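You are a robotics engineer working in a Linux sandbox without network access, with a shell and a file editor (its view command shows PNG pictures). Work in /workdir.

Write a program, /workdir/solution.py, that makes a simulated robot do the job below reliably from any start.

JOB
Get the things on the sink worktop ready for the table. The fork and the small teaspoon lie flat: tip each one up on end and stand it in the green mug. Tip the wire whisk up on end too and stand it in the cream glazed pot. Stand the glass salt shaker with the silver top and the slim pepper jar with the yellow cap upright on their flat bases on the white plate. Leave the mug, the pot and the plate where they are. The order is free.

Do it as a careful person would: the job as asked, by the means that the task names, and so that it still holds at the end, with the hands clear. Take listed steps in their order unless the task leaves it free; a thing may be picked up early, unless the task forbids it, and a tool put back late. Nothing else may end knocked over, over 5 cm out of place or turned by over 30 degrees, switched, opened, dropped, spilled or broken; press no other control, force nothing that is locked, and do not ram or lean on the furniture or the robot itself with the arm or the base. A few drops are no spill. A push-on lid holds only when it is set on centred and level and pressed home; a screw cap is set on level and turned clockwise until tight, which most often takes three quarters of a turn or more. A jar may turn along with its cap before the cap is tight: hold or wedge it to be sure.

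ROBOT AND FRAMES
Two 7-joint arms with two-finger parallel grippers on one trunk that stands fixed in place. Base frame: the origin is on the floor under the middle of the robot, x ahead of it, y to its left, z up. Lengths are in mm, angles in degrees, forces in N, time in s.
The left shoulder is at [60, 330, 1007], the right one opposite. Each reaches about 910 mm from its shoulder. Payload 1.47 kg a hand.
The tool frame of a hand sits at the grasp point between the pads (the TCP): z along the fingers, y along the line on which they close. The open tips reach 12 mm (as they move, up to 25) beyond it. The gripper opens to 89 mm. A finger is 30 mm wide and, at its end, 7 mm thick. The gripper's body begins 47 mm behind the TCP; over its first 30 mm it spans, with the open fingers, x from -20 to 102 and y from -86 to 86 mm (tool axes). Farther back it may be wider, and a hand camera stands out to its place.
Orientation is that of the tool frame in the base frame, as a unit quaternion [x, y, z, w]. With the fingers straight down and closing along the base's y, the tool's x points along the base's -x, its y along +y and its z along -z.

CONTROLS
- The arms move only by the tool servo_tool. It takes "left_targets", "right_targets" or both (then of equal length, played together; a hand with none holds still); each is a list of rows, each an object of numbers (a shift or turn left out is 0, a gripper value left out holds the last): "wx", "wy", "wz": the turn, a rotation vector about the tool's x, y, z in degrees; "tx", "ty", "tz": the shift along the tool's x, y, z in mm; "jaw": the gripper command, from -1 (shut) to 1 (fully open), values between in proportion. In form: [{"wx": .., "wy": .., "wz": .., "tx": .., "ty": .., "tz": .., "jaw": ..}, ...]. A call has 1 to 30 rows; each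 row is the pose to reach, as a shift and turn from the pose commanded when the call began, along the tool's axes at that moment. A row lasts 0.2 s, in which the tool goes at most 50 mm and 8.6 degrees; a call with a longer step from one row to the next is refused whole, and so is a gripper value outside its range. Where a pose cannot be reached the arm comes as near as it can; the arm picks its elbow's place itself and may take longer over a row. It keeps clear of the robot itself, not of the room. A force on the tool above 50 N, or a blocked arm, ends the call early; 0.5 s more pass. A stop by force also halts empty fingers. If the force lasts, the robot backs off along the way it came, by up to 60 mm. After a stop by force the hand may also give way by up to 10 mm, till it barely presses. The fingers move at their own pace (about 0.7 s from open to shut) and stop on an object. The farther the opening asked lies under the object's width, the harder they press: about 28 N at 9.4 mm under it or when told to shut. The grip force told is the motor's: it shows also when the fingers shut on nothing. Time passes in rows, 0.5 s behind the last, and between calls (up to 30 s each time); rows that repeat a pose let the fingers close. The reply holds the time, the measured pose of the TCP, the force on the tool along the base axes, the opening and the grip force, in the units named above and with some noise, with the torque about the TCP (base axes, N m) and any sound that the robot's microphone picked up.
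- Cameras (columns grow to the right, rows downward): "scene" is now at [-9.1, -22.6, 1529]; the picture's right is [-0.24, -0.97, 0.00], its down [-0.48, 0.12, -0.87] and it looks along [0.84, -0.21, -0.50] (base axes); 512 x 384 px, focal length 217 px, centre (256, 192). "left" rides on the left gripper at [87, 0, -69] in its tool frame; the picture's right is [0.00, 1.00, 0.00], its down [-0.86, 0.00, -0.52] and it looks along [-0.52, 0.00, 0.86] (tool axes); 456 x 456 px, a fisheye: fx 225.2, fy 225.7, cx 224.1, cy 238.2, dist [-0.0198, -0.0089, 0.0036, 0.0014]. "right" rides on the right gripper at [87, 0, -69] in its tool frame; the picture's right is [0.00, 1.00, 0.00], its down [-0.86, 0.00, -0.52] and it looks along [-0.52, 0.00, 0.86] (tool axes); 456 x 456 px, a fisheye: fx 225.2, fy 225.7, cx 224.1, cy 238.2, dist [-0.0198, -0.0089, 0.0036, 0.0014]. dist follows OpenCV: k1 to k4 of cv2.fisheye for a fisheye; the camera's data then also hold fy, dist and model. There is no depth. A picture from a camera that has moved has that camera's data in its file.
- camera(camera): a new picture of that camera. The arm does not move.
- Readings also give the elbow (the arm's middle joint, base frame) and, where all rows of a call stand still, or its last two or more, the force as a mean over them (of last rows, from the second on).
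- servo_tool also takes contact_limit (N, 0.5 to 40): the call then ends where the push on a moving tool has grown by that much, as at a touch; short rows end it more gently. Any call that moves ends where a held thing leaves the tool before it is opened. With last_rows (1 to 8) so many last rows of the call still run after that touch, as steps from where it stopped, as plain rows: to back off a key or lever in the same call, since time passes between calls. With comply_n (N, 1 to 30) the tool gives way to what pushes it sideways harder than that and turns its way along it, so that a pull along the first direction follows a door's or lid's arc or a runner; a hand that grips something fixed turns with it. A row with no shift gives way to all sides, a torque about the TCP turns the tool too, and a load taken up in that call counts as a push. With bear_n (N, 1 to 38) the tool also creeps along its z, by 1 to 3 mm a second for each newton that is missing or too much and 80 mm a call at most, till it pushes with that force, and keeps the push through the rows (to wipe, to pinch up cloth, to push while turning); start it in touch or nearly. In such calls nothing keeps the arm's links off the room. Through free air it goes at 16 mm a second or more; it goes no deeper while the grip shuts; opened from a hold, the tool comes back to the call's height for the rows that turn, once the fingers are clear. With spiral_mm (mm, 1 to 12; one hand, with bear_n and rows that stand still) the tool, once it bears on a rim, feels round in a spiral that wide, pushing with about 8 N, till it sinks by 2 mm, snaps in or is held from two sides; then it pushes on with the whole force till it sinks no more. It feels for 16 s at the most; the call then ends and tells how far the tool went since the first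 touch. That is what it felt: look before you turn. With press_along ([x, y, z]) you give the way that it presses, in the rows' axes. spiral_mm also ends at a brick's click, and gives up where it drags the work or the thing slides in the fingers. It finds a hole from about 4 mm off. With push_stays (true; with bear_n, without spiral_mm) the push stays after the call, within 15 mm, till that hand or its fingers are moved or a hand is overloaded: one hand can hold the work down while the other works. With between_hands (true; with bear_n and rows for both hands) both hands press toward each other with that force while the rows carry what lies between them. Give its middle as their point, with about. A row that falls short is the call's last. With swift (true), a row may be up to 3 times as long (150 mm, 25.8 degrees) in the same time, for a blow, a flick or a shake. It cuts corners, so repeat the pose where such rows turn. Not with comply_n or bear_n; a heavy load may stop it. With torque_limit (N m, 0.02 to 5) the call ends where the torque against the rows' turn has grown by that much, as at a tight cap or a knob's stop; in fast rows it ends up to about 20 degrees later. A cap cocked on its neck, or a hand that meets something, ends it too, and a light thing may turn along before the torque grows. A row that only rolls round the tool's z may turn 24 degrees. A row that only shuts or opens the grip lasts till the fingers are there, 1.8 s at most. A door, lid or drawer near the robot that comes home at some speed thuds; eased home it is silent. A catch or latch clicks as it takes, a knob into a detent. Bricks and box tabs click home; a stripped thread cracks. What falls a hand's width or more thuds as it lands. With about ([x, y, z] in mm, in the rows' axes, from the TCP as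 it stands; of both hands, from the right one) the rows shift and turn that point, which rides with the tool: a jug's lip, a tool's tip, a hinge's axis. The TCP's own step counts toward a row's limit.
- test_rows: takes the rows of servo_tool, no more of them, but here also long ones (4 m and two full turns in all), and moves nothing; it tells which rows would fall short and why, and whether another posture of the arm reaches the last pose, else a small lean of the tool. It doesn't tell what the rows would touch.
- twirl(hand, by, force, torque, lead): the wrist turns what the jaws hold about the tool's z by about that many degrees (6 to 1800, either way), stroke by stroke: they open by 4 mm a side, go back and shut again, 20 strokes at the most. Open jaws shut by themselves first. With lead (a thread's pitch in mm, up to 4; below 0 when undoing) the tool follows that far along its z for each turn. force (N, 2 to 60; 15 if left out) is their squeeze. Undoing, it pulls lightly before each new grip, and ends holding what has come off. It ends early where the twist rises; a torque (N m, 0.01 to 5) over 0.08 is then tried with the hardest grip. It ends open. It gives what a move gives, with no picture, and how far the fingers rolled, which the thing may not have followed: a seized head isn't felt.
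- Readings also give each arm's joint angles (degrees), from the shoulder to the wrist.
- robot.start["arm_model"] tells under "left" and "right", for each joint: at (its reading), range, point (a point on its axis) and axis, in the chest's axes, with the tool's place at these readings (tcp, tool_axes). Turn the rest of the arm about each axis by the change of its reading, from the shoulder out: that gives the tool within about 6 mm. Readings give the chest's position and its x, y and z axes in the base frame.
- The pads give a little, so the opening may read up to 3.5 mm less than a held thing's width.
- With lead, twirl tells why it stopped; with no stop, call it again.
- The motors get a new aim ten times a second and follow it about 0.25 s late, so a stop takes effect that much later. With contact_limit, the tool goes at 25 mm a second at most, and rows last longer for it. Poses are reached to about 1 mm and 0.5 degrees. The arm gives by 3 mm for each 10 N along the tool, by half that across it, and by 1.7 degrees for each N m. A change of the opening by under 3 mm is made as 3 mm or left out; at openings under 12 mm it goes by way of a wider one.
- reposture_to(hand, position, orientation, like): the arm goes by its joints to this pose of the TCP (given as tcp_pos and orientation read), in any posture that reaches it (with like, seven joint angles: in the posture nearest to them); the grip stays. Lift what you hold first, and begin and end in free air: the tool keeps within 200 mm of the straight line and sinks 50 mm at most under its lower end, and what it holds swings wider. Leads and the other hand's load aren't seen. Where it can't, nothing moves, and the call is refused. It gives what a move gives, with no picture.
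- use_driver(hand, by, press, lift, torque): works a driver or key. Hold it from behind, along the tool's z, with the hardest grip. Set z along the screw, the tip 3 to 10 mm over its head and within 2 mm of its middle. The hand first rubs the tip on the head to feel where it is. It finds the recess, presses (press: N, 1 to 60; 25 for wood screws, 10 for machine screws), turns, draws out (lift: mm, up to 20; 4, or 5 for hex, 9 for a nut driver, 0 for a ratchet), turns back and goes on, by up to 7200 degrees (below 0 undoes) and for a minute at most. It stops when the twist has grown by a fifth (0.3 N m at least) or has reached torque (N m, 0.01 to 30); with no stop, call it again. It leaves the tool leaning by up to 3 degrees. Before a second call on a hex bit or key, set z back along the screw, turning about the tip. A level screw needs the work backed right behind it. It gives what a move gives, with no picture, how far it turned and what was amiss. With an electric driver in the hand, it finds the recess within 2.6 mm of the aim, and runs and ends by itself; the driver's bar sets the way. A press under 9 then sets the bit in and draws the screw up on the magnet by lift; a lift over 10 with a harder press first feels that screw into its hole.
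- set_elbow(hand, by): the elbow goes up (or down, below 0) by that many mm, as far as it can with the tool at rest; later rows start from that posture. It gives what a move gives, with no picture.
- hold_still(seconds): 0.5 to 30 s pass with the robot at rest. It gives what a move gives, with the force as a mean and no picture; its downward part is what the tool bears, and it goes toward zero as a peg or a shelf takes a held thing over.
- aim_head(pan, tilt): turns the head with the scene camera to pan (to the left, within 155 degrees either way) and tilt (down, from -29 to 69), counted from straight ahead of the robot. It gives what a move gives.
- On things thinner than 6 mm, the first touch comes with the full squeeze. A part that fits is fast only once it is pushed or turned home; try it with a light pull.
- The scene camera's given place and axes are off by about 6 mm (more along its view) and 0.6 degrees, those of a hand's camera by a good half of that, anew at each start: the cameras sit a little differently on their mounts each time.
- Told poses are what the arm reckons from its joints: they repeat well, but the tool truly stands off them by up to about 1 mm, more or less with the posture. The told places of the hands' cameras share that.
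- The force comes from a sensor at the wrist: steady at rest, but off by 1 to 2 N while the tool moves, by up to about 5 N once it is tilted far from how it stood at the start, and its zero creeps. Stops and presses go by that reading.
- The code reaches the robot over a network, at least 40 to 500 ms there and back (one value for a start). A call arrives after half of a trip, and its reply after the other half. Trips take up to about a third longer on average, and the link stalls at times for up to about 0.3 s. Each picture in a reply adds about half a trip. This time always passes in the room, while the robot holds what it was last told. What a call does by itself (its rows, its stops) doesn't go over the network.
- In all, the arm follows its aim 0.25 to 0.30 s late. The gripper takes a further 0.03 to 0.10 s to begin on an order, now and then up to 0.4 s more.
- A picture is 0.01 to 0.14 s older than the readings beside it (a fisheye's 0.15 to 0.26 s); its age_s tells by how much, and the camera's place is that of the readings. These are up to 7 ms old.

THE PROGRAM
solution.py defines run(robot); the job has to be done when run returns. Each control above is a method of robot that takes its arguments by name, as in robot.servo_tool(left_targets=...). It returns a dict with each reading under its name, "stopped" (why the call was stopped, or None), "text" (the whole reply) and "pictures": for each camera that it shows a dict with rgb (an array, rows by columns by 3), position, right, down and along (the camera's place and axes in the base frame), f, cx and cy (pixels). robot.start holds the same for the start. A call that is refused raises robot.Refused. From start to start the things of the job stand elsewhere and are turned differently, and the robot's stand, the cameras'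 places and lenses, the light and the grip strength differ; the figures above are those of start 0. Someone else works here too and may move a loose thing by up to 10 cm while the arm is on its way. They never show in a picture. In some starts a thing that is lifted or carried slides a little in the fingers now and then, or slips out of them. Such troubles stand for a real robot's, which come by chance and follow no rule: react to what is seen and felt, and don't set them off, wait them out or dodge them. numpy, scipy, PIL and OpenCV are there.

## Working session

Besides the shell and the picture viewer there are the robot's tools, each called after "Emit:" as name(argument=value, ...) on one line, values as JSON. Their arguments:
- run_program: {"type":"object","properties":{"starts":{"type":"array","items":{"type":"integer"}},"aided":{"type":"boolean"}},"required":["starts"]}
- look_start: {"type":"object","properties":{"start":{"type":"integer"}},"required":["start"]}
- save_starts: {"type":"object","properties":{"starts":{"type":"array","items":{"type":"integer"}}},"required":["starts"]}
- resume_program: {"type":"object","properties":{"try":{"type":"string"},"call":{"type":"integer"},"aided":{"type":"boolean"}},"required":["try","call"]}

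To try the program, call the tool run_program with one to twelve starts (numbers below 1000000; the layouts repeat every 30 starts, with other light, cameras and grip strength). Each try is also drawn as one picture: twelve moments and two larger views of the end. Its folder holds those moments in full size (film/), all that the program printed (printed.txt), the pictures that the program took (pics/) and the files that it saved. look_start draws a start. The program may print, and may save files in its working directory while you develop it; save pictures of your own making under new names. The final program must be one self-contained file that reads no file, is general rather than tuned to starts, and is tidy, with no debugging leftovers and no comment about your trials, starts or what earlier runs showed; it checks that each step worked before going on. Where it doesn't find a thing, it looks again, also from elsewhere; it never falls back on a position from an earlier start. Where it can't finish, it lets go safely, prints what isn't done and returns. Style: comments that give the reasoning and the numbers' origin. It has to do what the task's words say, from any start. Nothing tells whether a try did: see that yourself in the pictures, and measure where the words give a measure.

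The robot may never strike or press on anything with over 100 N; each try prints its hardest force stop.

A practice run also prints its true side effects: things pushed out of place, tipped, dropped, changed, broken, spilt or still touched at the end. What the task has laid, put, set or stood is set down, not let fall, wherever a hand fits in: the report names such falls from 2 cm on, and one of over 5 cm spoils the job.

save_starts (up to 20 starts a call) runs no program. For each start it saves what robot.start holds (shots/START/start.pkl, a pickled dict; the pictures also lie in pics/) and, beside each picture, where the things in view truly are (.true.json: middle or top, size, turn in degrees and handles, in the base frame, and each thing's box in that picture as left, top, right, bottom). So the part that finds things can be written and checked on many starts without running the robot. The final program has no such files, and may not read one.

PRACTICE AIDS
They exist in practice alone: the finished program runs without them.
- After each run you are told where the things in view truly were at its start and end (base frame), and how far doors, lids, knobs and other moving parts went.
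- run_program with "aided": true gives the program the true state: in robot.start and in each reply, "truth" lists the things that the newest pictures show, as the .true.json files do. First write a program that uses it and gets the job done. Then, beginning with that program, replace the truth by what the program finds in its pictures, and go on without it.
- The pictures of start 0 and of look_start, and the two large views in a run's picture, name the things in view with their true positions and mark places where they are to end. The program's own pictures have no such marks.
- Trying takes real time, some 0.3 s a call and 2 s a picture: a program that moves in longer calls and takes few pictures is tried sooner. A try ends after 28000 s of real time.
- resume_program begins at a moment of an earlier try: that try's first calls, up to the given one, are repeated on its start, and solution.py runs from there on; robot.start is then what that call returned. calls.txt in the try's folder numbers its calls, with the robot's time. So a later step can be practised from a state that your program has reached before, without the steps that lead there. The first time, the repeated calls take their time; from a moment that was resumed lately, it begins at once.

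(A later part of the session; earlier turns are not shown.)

```bash
cd /workdir; wc -l src/*.py dev/*.py; cat src/00_head.py src/10_arm.py src/20_things.py src/30_room.py
```

```text
   100 src/00_head.py
   126 src/10_arm.py
   103 src/20_things.py
   148 src/30_room.py
   106 src/40_rig.py
   413 src/50_plan.py
    29 src/55_views.py
    91 src/60_see.py
   137 src/65_match.py
   168 src/70_find.py
   227 src/80_job.py
    23 dev/avg.py
    43 dev/base0.py
     5 dev/build.py
    24 dev/cam.py
    30 dev/carve.py
     8 dev/common.py
    30 dev/exp_pinch.py
    17 dev/exp_rep.py
    32 dev/exp_shapes.py
    42 dev/eyes_truth.py
     9 dev/guard.py
    14 dev/hullview.py
    46 dev/kin.py
    45 dev/learn.py
     3 dev/lib.py
    35 dev/per.py
     9 dev/r_sep.py
    23 dev/rect.py
    10 dev/sh2.py
    13 dev/show.py
    29 dev/shp.py
    29 dev/sph.py
    19 dev/t_crop.py
    15 dev/t_dbg.py
    21 dev/t_edge.py
    21 dev/t_in.py
    19 dev/t_in2.py
     7 dev/t_park.py
    15 dev/t_plan.py
    32 dev/t_sep.py
    14 dev/t_top.py
    16 dev/t_ves.py
    16 dev/truthscene.py
    10 dev/v_sep.py
    14 dev/wall.py
  2386 total
"""Stand fork and teaspoon in the mug, the whisk in the pot, and salt and pepper on the plate.

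Everything is in the base frame, in mm and (unless named otherwise) radians.
"""
from functools import cached_property

import cv2
import numpy as np
from scipy.optimize import minimize
from scipy.spatial.transform import Rotation, Slerp
from scipy.special import expit

HANDS = ("left", "right")
EX, EY, EZ = np.eye(3)
TOP = 910.0       # height of the worktop, a standard kitchen height; each pick confirms it by touch
OPEN = 89.0       # the jaws' full opening


# --------------------------------------------------------------------------- small geometry

def unit(v):
    v = np.asarray(v, float)
    return v / np.maximum(np.linalg.norm(v, axis=-1, keepdims=True), 1e-9)


def turn(axis, angle):
    """Rotation matrices about one unit axis, for an array of angles."""
    k = np.cross(np.eye(3), axis)
    a = np.asarray(angle, float)[..., None, None]
    return np.eye(3) + np.sin(a) * k + (1 - np.cos(a)) * (k @ k)


def apply(rot, v):
    return (rot @ np.asarray(v, float)[..., None])[..., 0]


def inverse(rot):
    return np.swapaxes(rot, -1, -2)


def pose(pos, rot):
    """4x4 poses from (arrays of) positions and rotation matrices."""
    pos, rot = np.asarray(pos, float), np.asarray(rot, float)
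    out = np.zeros(np.broadcast_shapes(pos.shape[:-1], rot.shape[:-2]) + (4, 4))
    out[..., :3, :3], out[..., :3, 3], out[..., 3, 3] = rot, pos, 1
    return out


def shifted(frame, by):
    return pose(frame[..., :3, 3] + by, frame[..., :3, :3])


def carried(frame, points):
    """Points (n, 3) given in a frame (or in an array of frames), in base coordinates."""
    return points @ inverse(frame[..., :3, :3]) + frame[..., None, :3, 3]


def gap_between(a, b):
    """How far two poses lie apart: (mm, degrees)."""
    angle = Rotation.from_matrix(a[:3, :3].T @ b[:3, :3]).magnitude()
    return np.linalg.norm(a[:3, 3] - b[:3, 3]), np.degrees(angle)


def row_lengths(tools, step):
    """The steps between poses (..., n, 4, 4), in servo rows of `step` mm or 7 degrees (8.6 are allowed)."""
    shift = np.linalg.norm(np.diff(tools[..., :3, 3], axis=-2), axis=-1)
    cos = ((tools[..., 1:, :3, :3] * tools[..., :-1, :3, :3]).sum((-1, -2)) - 1) / 2
    return np.maximum(shift / step, np.degrees(np.arccos(np.clip(cos, -1, 1))) / 7)


def as_rows(tools, step):
    """Evenly spaced poses, one for each servo row, along the way through `tools`; the first is left out."""
    tools = np.asarray(tools)
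    at = np.r_[0, np.cumsum(row_lengths(tools, step) + 1e-6)]
    t = np.linspace(0, at[-1], int(at[-1]) + 2)[1:]
    rot = Slerp(at, Rotation.from_matrix(tools[:, :3, :3]))(t).as_matrix()
    return pose(np.stack([np.interp(t, at, tools[:, k, 3]) for k in range(3)], -1), rot)


def heading(angle):
    angle = np.asarray(angle, float)
    return np.stack([np.cos(angle), np.sin(angle), 0 * angle], -1)


def ramp(x):
    """Rises smoothly from 0 at x = 0 to 1 at x = 1."""
    x = np.clip(x, 0, 1)
    return x * x * (3 - 2 * x)


def grid(*axes):
    """All combinations of the given values, one flat array for each."""
    return [a.ravel() for a in np.meshgrid(*axes, indexing="ij")]


def hand_turn(yaw, tilt):
    """Fingers tilted from straight down toward the heading yaw; the camera trails at tilt 0."""
    return turn(EZ, yaw) @ turn(EY, np.pi - np.asarray(tilt, float))


# --------------------------------------------------------------------------- the arms

# Balls that enclose an arm standing straight up, measured in side views of the robot:
# link, then x, y (outward) and z from the shoulder, then radius. The links zigzag well off their axes.
ARM_BALLS = np.array([
    (1, 0, -75, 55, 58), (1, 0, -75, 110, 60), (1, 0, -5, 110, 58),
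    (2, 0, 0, 170, 52), (2, 15, -10, 230, 52), (2, 52, -25, 293, 52), (2, 52, 20, 293, 50),
    (3, 52, 68, 293, 50), (3, 15, 78, 340, 48), (3, -22, 70, 388, 54), (3, -25, 5, 388, 56),
    (3, -25, 0, 445, 54), (4, -25, 0, 500, 54), (4, -25, 25, 555, 52), (4, -25, 45, 600, 46),
    (4, -25, 42, 636, 48), (5, -25, -22, 636, 48), (5, -65, -15, 636, 50), (5, -101, 0, 640, 52),
    (5, -101, 0, 690, 52)], float)
# The gripper's body and camera in the tool frame: x, y, z, radius.
BODY_BALLS = np.array([(0, 0, -150, 52), (0, 12, -114, 50), (0, -12, -114, 50), (0, 22, -73, 27),
                       (0, -22, -73, 27), (88, 0, -82, 28), (58, 0, -105, 18)], float)
# Joint ranges used, in degrees. They stay inside the true ones, since the servo swings the elbow
# far round when a joint nears its end; joint 4 is straight at 23 degrees.
JOINT_RANGE = np.radians([(-150, 150), (-60, 100), (-160, 160), (35, 155), (-163, 163), (-82, 155), (-165, 165)])


def tip_reach(width):
    """How far the tips stand beyond the TCP: a parabola through 12 mm when open and 25 at the most."""
    return 25.1 - (width - 20.0) ** 2 / 370.0


def hand_balls(width):
    """Balls round the gripper at an opening: fingers 30 mm wide, 7 mm thick at the tip, then flaring."""
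    y, z = width / 2, tip_reach(width)
    finger = np.array([(-11, y + 3.5, z - 4, 4), (0, y + 3.5, z - 4, 4), (11, y + 3.5, z - 4, 4),
                       (-8, y + 6, z - 16, 8), (8, y + 6, z - 16, 8), (-8, y + 7, z - 30, 8),
                       (8, y + 7, z - 30, 8), (0, y + 14, z - 48, 18), (0, 45 + 0.19 * width, -62, 25)])
    return np.vstack([BODY_BALLS, finger, finger * [1, -1, 1, 1]])


class Arm:
    """Kinematics of one arm, from the model that the robot tells."""

    def __init__(self, start, hand):
        model = start["arm_model"][hand]
        chest = pose(start["chest position"], np.array(start["chest axes"]).T)
        self.side = 1 if hand == "left" else -1
        self.points = carried(chest, np.array(model["point"]))
        self.axes = unit(np.array(model["axis"]) @ chest[:3, :3].T)
        tool = chest @ pose(model["tcp"], Rotation.from_matrix(np.array(model["tool_axes"]).T).as_matrix())
        # Restate the model at all joints zero, where the axes lie along z and y in turn.
        links = self.links(-np.radians(model["at"]))
        self.points = np.array([carried(f, p[None])[0] for f, p in zip(links, self.points)])
        self.axes = np.array([f[:3, :3] @ a for f, a in zip(links, self.axes)])
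        self.tool = links[6] @ tool
        self.shoulder = self.points[0]
        self.home = np.radians(start[hand + "_joint angles"])

    def links(self, q):
        frames, frame = [], np.eye(4)
        for i in range(7):
            rot = turn(self.axes[i], q[..., i])
            frame = frame @ pose(self.points[i] - rot @ self.points[i], rot)
            frames.append(frame)
        return frames

    def forward(self, q):
        return self.links(q)[6] @ self.tool

    def balls(self, q):
        """Centres of ARM_BALLS, and the tool's pose."""
        links = self.links(q)
        local = self.shoulder + ARM_BALLS[:, 1:4] * [1, self.side, 1]
        parts = [carried(links[k], local[ARM_BALLS[:, 0] == k]) for k in range(1, 6)]
        return np.concatenate(parts, -2), links[6] @ self.tool

    def solve(self, tools, step=5.0):
        """All postures for tool poses (n, 4, 4), with joint 7 tried every `step` degrees.

        With joint 7 given, the wrist's centre is known, and the rest follows in closed form.
        Returns the index of the pose for each posture, and the postures.
        """
        sign = np.sign(self.axes[:, 1] + self.axes[:, 2])
        upper, fore = self.points[3] - self.shoulder, self.points[4] - self.points[3]
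        index, t7 = grid(np.arange(len(tools)), np.radians(np.arange(-160, 161, step)))
        r6 = tools[index, :3, :3] @ self.tool[:3, :3].T @ turn(EZ, -t7)
        wrist = tools[index, :3, 3] - r6 @ (self.tool[:3, 3] - self.points[4]) - self.shoulder
        cos = ((wrist ** 2).sum(-1) - upper @ upper - fore @ fore) / (2 * np.linalg.norm(upper) * np.linalg.norm(fore))
        t4 = np.arctan2(upper[0], upper[2]) - np.arctan2(fore[0], fore[2]) + np.arccos(np.clip(cos, -1, 1))
        v, w = turn(EY, -t4) @ upper + fore, apply(inverse(r6), wrist)
        keep = (t4 > JOINT_RANGE[3, 0]) & (np.abs(w[:, 1]) < np.abs(v[:, 0]))
        index, t7, r6, t4, v, w = (a[keep] for a in (index, t7, r6, t4, v, w))
        found = []
        roll = np.arcsin(-w[:, 1] / v[:, 0])
        for t5 in (roll, np.pi - roll):
            t6 = np.arctan2(v[:, 0] * np.cos(t5), v[:, 2]) - np.arctan2(w[:, 0], w[:, 2])
            r3 = r6 @ turn(EY, -t6) @ turn(EZ, -t5) @ turn(EY, -t4)
            t1, t3 = np.arctan2(r3[:, 1, 2], r3[:, 0, 2]), np.arctan2(r3[:, 2, 1], -r3[:, 2, 0])
            t2 = np.arccos(np.clip(r3[:, 2, 2], -1, 1))
            found.append(np.stack([t1, t2, t3, t4, t5, t6, t7], -1))
            found.append(np.stack([t1 + np.pi, -t2, t3 + np.pi, t4, t5, t6, t7], -1))
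        q = (np.concatenate(found) * sign + np.pi) % (2 * np.pi) - np.pi
        keep = joint_room(q) > 0
        return np.tile(index, 4)[keep], q[keep]

    def follow(self, q, tools):
        """The postures that the servo takes along tool poses (..., n, 4, 4): it moves the joints as little as it can.

        Also returns whether the way stays within the arm's reach and the joint ranges.
        """
        q = np.broadcast_to(q, tools.shape[:-3] + (7,))
        least_room = np.minimum(joint_room(q), 0) - np.radians(3)
        path = []
        for goal in np.moveaxis(tools, -3, 0):
            for _ in range(2):
                links = np.stack(self.links(q), -3)
                now = links[..., 6, :, :] @ self.tool
                twist = np.cross(now[..., :3, :3], goal[..., :3, :3], axis=-2).sum(-1) / 2
                error = np.concatenate([(goal - now)[..., :3, 3] / 300, twist], -1)
                axes = apply(links[..., :3, :3], self.axes)
                lever = now[..., None, :3, 3] - apply(links[..., :3, :3], self.points) - links[..., :3, 3]
                jac = np.concatenate([np.cross(axes, lever) / 300, axes], -1)
                q = q + (jac @ np.linalg.solve(inverse(jac) @ jac + 1e-4 * np.eye(6), error[..., None]))[..., 0]
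            path.append(q)
        path = np.stack(path, -2)
        short = np.linalg.norm((self.forward(path) - tools)[..., :3, 3], axis=-1).max(-1)
        return path, (short < 2) & (joint_room(path).min(-1) > least_room)


def joint_room(q):
    return np.minimum(q - JOINT_RANGE[:, 0], JOINT_RANGE[:, 1] - q).min(-1)


# --------------------------------------------------------------------------- the things

class Vessel:
    """Mug, pot or plate: round, with its outer and inner radius, its rim's and its floor's height."""

    def __init__(self, name, outer, inner, rim, floor):
        self.name, self.outer, self.inner, self.rim, self.floor = name, outer, inner, TOP + rim, TOP + floor


class Item:
    """A loose thing, described as it lies: x runs to the end that will be its foot, z is up.

    The profile's rows are x, half the width there, and the height of the centre line.
    """

    def __init__(self, name, vessel, profile, grips, tilts, thick, middle=(), round_=False, stands=False):
        self.name, self.vessel, self.thick = name, vessel, thick
        self.grips, self.tilts, self.middle = grips, tilts, middle
        self.round, self.stands = round_, stands
        self.profile = np.array(profile, float)
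        self.ends = self.profile[[0, -1], 0]
        # The line on which it stands runs from the foot to the point 80 mm up, where it meets a mug's rim.
        self.foot = self.centre_line(self.ends[1])
        self.up = unit(self.centre_line(self.ends[1] - 80) - self.foot)
        x = np.linspace(self.ends[0] + 6, self.ends[1] - 6, int(np.ptp(self.ends) / 22) + 2)
        self.balls = np.c_[self.centre_line(x), np.maximum(self.half_width(x), 6)]

    def half_width(self, x):
        return np.interp(x, self.profile[:, 0], self.profile[:, 1])

    def centre_line(self, x):
        x = np.asarray(x, float)
        return np.stack([x, 0 * x, np.interp(x, self.profile[:, 0], self.profile[:, 2])], -1)

    def skin(self):
        """Points on its surface: both edges of a flat thing, rings round a round one."""
        x = np.linspace(*self.ends, 40)
        angle = np.arange(0, 2 * np.pi, np.pi / 4 if self.round else np.pi)
        ring = np.stack([0 * angle, np.cos(angle), np.sin(angle)], -1)
        return (self.centre_line(x)[:, None] + self.half_width(x)[:, None, None] * ring).reshape(-1, 3)

    def rods(self, frame):
        """The thing as an obstacle: a rod for each third of its length."""
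        cuts = np.linspace(*self.ends, 4)
        rods = []
        for a, b in zip(cuts[:-1], cuts[1:]):
            radius = self.half_width(np.linspace(a, b, 6)).max()
            inset = 0.4 * radius
            ends = carried(frame, self.centre_line([a + inset, b - inset]))
            rods.append(np.r_[ends.ravel(), radius])
        return rods


# All sizes were measured in close pictures from above and from the side.
MUG = Vessel("mug", outer=43, inner=39, rim=80, floor=5)
POT = Vessel("pot", outer=107, inner=84, rim=215, floor=10)
PLATE = Vessel("plate", outer=101, inner=58, rim=20, floor=6)
# Cutlery and whisk go in head first, held near the handle's end, so the hand stays above the rim.
SPOON = Item("teaspoon", MUG, [(-70, 3, 1.5), (-66, 4.5, 1.5), (-45, 4, 2), (-20, 3.2, 7), (10, 2.2, 13), (24, 2.2, 13),
                               (28, 5, 12), (35, 11, 11), (48, 14, 10), (60, 11.5, 10), (67, 6, 10), (70, 0, 10)],
             grips=(-32, -38), tilts=(0, 8, -8), middle=(8, -8), thick=8)
FORK = Item("fork", MUG, [(-97, 3, 3), (-92, 5.5, 2), (-60, 5, 4), (-20, 3.3, 9), (5, 2.5, 13), (15, 3.5, 12),
                          (25, 8, 10), (33, 11.5, 7), (50, 12.3, 2), (65, 12, 2), (80, 11.6, 10), (97, 11, 22)],
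            grips=(-30, -45, -60), tilts=(0, 12, 24, -12), middle=(-5, -35, -65), thick=10)
WHISK = Item("whisk", POT, [(-145, 4, 9.5), (-134, 4, 10), (-133, 10.3, 10), (-19, 10.3, 17.6), (-18, 4, 17.7),
                            (10, 8, 19.5), (40, 17, 21.5), (70, 24, 23.5), (95, 27, 25), (120, 24, 26.7),
                            (138, 13, 28), (145, 0, 28.4)],
             grips=(-108, -118, -98), tilts=(0, 12, 24, 36, -12, -24), middle=(-45, -80, -115), thick=21, round_=True)
SALT = Item("salt shaker", PLATE, [(-44, 5, 17), (-40, 11, 17), (-34, 15, 17.5), (-22, 15, 18), (-10, 17.5, 18.5),
                                   (20, 20, 20), (44, 21, 21)],
            grips=(-12,), tilts=(15, 30, 45, 60, 0), middle=(0,), thick=36, round_=True, stands=True)
PEPPER = Item("pepper jar", PLATE, [(-52, 19.5, 21.5), (-34, 19.5, 21.5), (-33, 17, 21.5), (-28, 17, 21.5),
                                    (-22, 21.5, 21.5), (51, 21.5, 21.5)],
              grips=(-12,), tilts=(15, 30, 45, 60, 0), middle=(0,), thick=43, round_=True, stands=True)
ITEMS = (SPOON, FORK, WHISK, SALT, PEPPER)
VESSELS = (MUG, POT, PLATE)


def lying(xy, yaw, z=TOP):
    """The frame of a thing that lies flat with its foot toward yaw."""
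    xy = np.asarray(xy, float)
    return pose(np.concatenate([xy, z + 0 * xy[..., :1]], -1), turn(EZ, yaw))


def erect(item, yaw):
    """Rotations that stand a thing on its foot; what was its upper side then looks away from yaw."""
    return turn(EZ, np.asarray(yaw) + np.pi) @ turn(EY, np.arctan2(-item.up[0], item.up[2]))


def standing(item, xy, yaw=0.0, z=TOP):
    """The frame of a shaker that stands on its base at xy."""
    xy, rot = np.asarray(xy, float), erect(item, yaw)
    return pose(np.concatenate([xy, z + 0 * xy[..., :1]], -1) - apply(rot, item.foot), rot)


def is_upright(item, frame):
    return (frame[:3, :3] @ item.up)[2] > 0.5


def foot_of(item, frame):
    return carried(frame, item.foot[None])[..., 0, :]


# --------------------------------------------------------------------------- the room

DEPTH = 616.0     # the worktop from its front edge to its back edge
FREE_LENGTH = 620.0   # from the worktop's end to the sink's rim
FENCE_GAP = 30.0  # the fence's posts stand 35 mm behind the worktop; 5 mm allow for error


class Room:
    """What the arm has to keep clear of.

    The worktop's frame has its origin at the free front corner, x toward the fence, y toward the sink.
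    """

    def __init__(self, worktop, drums=(), rods=()):
        self.worktop = worktop
        tap = carried(worktop, np.array([[480.0, 910.0, 0.0]]))[0]
        # Upright drums (x, y, radius, top): the tap with its spout, the robot's neck and head, and
        # the room beside each shoulder, where a laden table may stand.
        fixed = [(tap[0], tap[1], 150, 1300), (-40, 0, 120, 1650), (-50, 850, 380, 1100), (-50, -850, 380, 1100)]
        self.drums = np.array(fixed + list(drums), np.float32)
        # Rods with round ends: both ends and the radius.
        self.rods = np.array(list(rods), np.float32).reshape(-1, 7)

    def on_top(self, points):
        """How far points lie inside the free part of the worktop, seen from above."""
        local = (points - self.worktop[:3, 3]) @ self.worktop[:3, :3]
        x, y = local[..., 0], local[..., 1]
        return np.minimum(np.minimum(x, DEPTH - x), np.minimum(y, FREE_LENGTH - y))

    def clearance(self, centres, radii, top=True):
        """The smallest gap of each set of balls (..., n, 3) to the room."""
        p = centres.astype(np.float32)
        x, y, z = p[..., 0], p[..., 1], p[..., 2]
        gap = DEPTH + FENCE_GAP - (p - self.worktop[:3, 3]) @ self.worktop[:3, 0]
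        if top:
            gap = np.minimum(gap, z - TOP)
        for cx, cy, radius, height in self.drums:
            out, over = np.hypot(x - cx, y - cy) - radius, z - height
            inside = np.minimum(np.maximum(out, over), 0)
            gap = np.minimum(gap, np.hypot(np.maximum(out, 0), np.maximum(over, 0)) + inside)
        for rod in self.rods:
            gap = np.minimum(gap, rod_distance(p, rod[:3], rod[3:6]) - rod[6])
        return (gap - radii).min(-1)


def rod_distance(points, a, b):
    d, along = points - a, b - a
    t = np.clip(d @ along / (along @ along + 1e-6), 0, 1)
    d = d - t[..., None] * along
    return np.sqrt(np.einsum("...i,...i", d, d))


def arm_rods(arm, q):
    """A resting arm as a few rods, for the other one to keep clear of."""
    centres, tool = arm.balls(q)
    hand = carried(tool, np.array([(0, 0, -150), (0, 0, -40), (88, 0, -82), (0, 60, -20), (0, -60, -20)], float))
    pairs = [(centres[0], centres[1], 62), (centres[2], centres[5], 58), (centres[5], centres[7], 52),
             (centres[7], centres[9], 56), (centres[10], centres[16], 58), (centres[15], centres[18], 54),
             (centres[18], hand[0], 54), (hand[0], hand[1], 60), (hand[0], hand[2], 32), (hand[3], hand[4], 42)]
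    return [np.r_[a, b, r] for a, b, r in pairs]


# --------------------------------------------------------------------------- free moves

class Body:
    """An arm with its jaws at some opening, in a room."""

    def __init__(self, arm, room, width):
        self.arm, self.room = arm, room
        self.hand = hand_balls(width)

    def arm_clearance(self, q):
        centres, tool = self.arm.balls(q)
        return self._arm_clearance(centres, tool)

    def _arm_clearance(self, centres, tool):
        gap = self.room.clearance(centres, ARM_BALLS[:, 4])
        # The camera can fold back onto the arm's own links up to the forearm.
        camera = carried(tool, BODY_BALLS[5:6, :3])
        own = np.linalg.norm(centres[..., :15, :] - camera, axis=-1) - ARM_BALLS[:15, 4] - BODY_BALLS[5, 3]
        return np.minimum(gap, own.min(-1))

    def hand_clearance(self, tools, touching=False):
        """With `touching`, the fingers may reach the worktop; the gripper's body never may."""
        centres = carried(tools, self.hand[:, :3])
        gap = self.room.clearance(centres, self.hand[:, 3], top=not touching)
        big = self.hand[:, 3] > 15
        return np.minimum(gap, (centres[..., big, 2] - self.hand[big, 3] - TOP).min(-1))

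    def clearance(self, q):
        """The smallest gap of arm and hand."""
        centres, tool = self.arm.balls(q)
        return np.minimum(self._arm_clearance(centres, tool), self.hand_clearance(tool))

    def can_follow(self, q, *tools, least=8.0):
        """The posture after the servo's straight moves through the tool poses; None if the arm cannot make them."""
        path, fine = self.arm.follow(q, as_rows([self.arm.forward(q), *tools], 25))
        gap = self.arm_clearance(np.vstack([q, path]))
        return path[-1] if fine and gap.min() > min(least, gap[0] - 1) else None


def find_route(body, start, goal):
    """Postures to pass through, joined by straight lines in joint space; None if no way is found.

    Two via points are moved about by the cross-entropy method until the way is short and clear.
    """
    wanted, least = 35.0, 15.0
    ends = body.clearance(np.array([start, goal]))
    weight = np.array([1, 1, 0.8, 0.8, 0.4, 0.4, 0.3])

    def judge(ways, steps):
        t = (np.arange(steps) + 0.5)[:, None] / steps
        q = (ways[:, :-1, None] + t * np.diff(ways, axis=1)[:, :, None]).reshape(len(ways), -1, 7)
        gap = body.clearance(q)
        # Next to an end that is itself tight, the gap need only grow as the arm leaves it.
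        eased = np.minimum(ends[0] + 25 * np.linalg.norm(q - start, axis=-1),
                           ends[1] + 25 * np.linalg.norm(q - goal, axis=-1)) - 3
        fault = np.maximum(np.minimum(least, eased) - gap, 0).max(1)
        cost = np.linalg.norm(np.diff(ways, axis=1) * weight, axis=-1).sum(1)
        cost += 0.05 * np.maximum(np.minimum(wanted, eased) - gap, 0).max(1)
        return cost + 0.3 * fault + 2 * (fault > 0), fault

    def is_clear(way):
        steps = int(np.abs(np.diff(way, axis=0)).max() / 0.015) + 2
        return judge(way[None], steps)[1][0] <= 0

    straight = np.array([start, goal])
    if is_clear(straight):
        return straight
    rng = np.random.default_rng(0)
    for spread, steps in ((0.2, 8), (0.45, 12), (0.8, 16)):
        mean = start + np.array([[1 / 3], [2 / 3]]) * (goal - start)
        sigma, best = np.full((2, 7), spread), mean
        for _ in range(14):
            # Half of the scatter moves both via points together, which lifts a whole stretch.
            via = mean + sigma * (rng.normal(size=(90, 2, 7)) + rng.normal(size=(90, 1, 7))) / np.sqrt(2)
            via[0] = best
            via = np.clip(via, *JOINT_RANGE.T)
            ways = np.concatenate([np.broadcast_to(start, (90, 1, 7)), via, np.broadcast_to(goal, (90, 1, 7))], 1)
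            order = np.argsort(judge(ways, steps)[0])[:14]
            best, mean = via[order[0]], via[order].mean(0)
            sigma = 0.4 * sigma + 0.6 * via[order].std(0) + 0.005
        for way in ways[order[:5]]:
            if is_clear(way):
                return way
    return None
```

```bash
cd /workdir; cat src/40_rig.py src/55_views.py
```

```text
# --------------------------------------------------------------------------- driving the robot

# With joint 6 bent backward, reposture_to may take another posture than it is asked for.
# It is therefore aimed only at postures with joint 6 above this; the servo does the rest.
WRIST_BENT = np.radians(10)


class Setback(Exception):
    """A step did not go as planned; the job looks again and tries anew."""


class Rig:
    """The robot's controls, with poses as 4x4 matrices and the last readings at hand."""

    def __init__(self, robot):
        self.robot = robot
        self.now = dict(robot.start)
        self.arms = {hand: Arm(robot.start, hand) for hand in HANDS}

    def _note(self, reply):
        self.now.update(reply)
        return reply["stopped"]

    def joints(self, hand):
        return np.radians(self.now[hand + "_joint angles"])

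    def tool(self, hand):
        return pose(self.now[hand + "_tcp_pos"], Rotation.from_quat(self.now[hand + "_orientation"]).as_matrix())

    def width(self, hand):
        return self.now[hand + "_grip_width"]

    def force(self, hand):
        return np.array(self.now[hand + "_contact_force"])

    def rest(self, seconds=0.5):
        self._note(self.robot.hold_still(seconds=seconds))

    def jaws(self, hand, width):
        """Sets the opening; 0 shuts with the full grip. Repeated rows let the fingers settle."""
        row = {"jaw": float(np.clip(2 * width / OPEN - 1, -1, 1))}
        return self._note(self.robot.servo_tool(**{hand + "_targets": [row] * 3}))

    def glide(self, hand, tools, step=20.0, touch=None):
        """Moves the tool through poses at `step` mm a row; with `touch` (N) it ends at a contact.

        Returns why it stopped early, or None.
        """
        limit = {} if touch is None else {"contact_limit": touch}
        poses = as_rows([self.tool(hand), *tools], step)
        # 24 rows turn by less than half a turn, so a row's rotation vector is never in doubt.
        for part in np.array_split(poses, (len(poses) + 23) // 24):
            moves = np.linalg.inv(self.tool(hand)) @ part
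            rows = np.c_[moves[:, :3, 3], Rotation.from_matrix(moves[:, :3, :3]).as_rotvec(degrees=True)]
            rows = [dict(zip(("tx", "ty", "tz", "wx", "wy", "wz"), row)) for row in rows.tolist()]
            stopped = self._note(self.robot.servo_tool(**{hand + "_targets": rows}, **limit))
            if stopped:
                return stopped
            off, turned = gap_between(self.tool(hand), part[-1])
            if off > 8 or turned > 4:
                return "the arm fell short"
        return None

    def line(self, hand, goal, step=20.0, touch=None):
        return self.glide(hand, [goal], step, touch)

    def swing(self, hand, goal, splits=2):
        """Moves straight in joint space; a move that the robot refuses is tried in halves."""
        tool = self.arms[hand].forward(goal)
        try:
            stopped = self._note(self.robot.reposture_to(
                hand=hand, position=tool[:3, 3].tolist(), like=np.degrees(goal).tolist(),
                orientation=Rotation.from_matrix(tool[:3, :3]).as_quat().tolist()))
        except self.robot.Refused as refusal:
            if splits == 0:
                raise Setback(f"the {hand} arm refused a move: {refusal}")
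            self.swing(hand, (self.joints(hand) + goal) / 2, splits - 1)
            return self.swing(hand, goal, splits - 1)
        if stopped:
            raise Setback(stopped)
        # With the upper arm upright, joints 1 and 3 may trade some 20 degrees without moving the elbow.
        if np.abs(self.joints(hand) - goal).max() > np.radians(25):
            raise Setback(f"the {hand} arm took another posture than was asked")

    def travel(self, hand, body, way):
        """Follows a route in legs so short that the robot has no cause to seek a way of its own."""
        t = np.linspace(0, 1, 9)[:, None]
        for a, b in zip(way[:-1], way[1:]):
            for legs in range(1, 6):
                stops = a + np.linspace(0, 1, legs + 1)[:, None] * (b - a)
                tools = body.arm.forward(stops[:-1, None] + t * (b - a) / legs)
                tcp = tools[..., :3, 3]
                astray = np.linalg.norm(tcp - (tcp[:, :1] + t * (tcp[:, -1:] - tcp[:, :1])), axis=-1).max()
                sunk = (np.minimum(tcp[:, 0, 2], tcp[:, -1, 2]) - tcp[..., 2].min(1)).max()
                if astray < 100 and sunk < 25:     # half of what reposture_to allows itself
                    break
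            for stop, leg in zip(stops[1:], tools):
                if stop[5] > WRIST_BENT or body.can_follow(self.joints(hand), *leg[1:]) is None:
                    self.swing(hand, stop)
                elif stopped := self.glide(hand, leg[1:], step=40):
                    raise Setback(stopped)

    def picture(self, camera):
        return self.robot.camera(camera=camera)["pictures"][camera]


# --------------------------------------------------------------------------- choosing views

CAMERA = np.array([87.0, 0, -69])    # a hand's camera in the tool frame
SIGHT = unit([-0.3, 0, 0.95])        # the middle of that part of its picture which the gripper leaves free


def viewpoints(scene, hand, start, point, distance, slant, earlier=(), target=None):
    """(cost, posture), best first, from which a hand sees a point at about `slant` from the vertical.

    Views from the directions of the `earlier` pictures count as poor ones.
    """
    yaw, tilt, reach = grid(np.radians(np.arange(0, 360, 20)), np.radians(np.arange(-87, 55, 10)), [1.0, 1.2, 1.5])
    rot = hand_turn(yaw, tilt)
    sight = rot @ SIGHT
    eyes = point - (distance * reach)[:, None] * sight
    tools = pose(eyes - rot @ CAMERA, rot)
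    cost = ((np.arccos(-sight[:, 2]) - slant) / np.radians(22)) ** 2 + 3 * (reach - 1)
    for picture in earlier:
        cost += 2.5 * np.exp(-(1 - sight @ unit(point - picture["position"])) / 0.1)
    line = point + np.linspace(0.15, 1, 10)[:, None] * (eyes - point)[:, None]
    if len(scene.vessels) == len(VESSELS):
        cost += 0.1 * np.clip(20 - scene.room(hand, without=target or ()).clearance(line, 0.0, top=False), 0, 40)
    body = scene.body(hand, OPEN)
    live = np.flatnonzero((cost < cost.min() + 5) & (body.hand_clearance(tools) > 20))
    index, q, awkward = good_postures(body, tools[live], keep=2, step=10.0)
    cost = cost[live[index]] + awkward + 0.2 * np.linalg.norm(q - start, axis=1)
    return [(cost[k], q[k]) for k in np.argsort(cost)[:4]]
```

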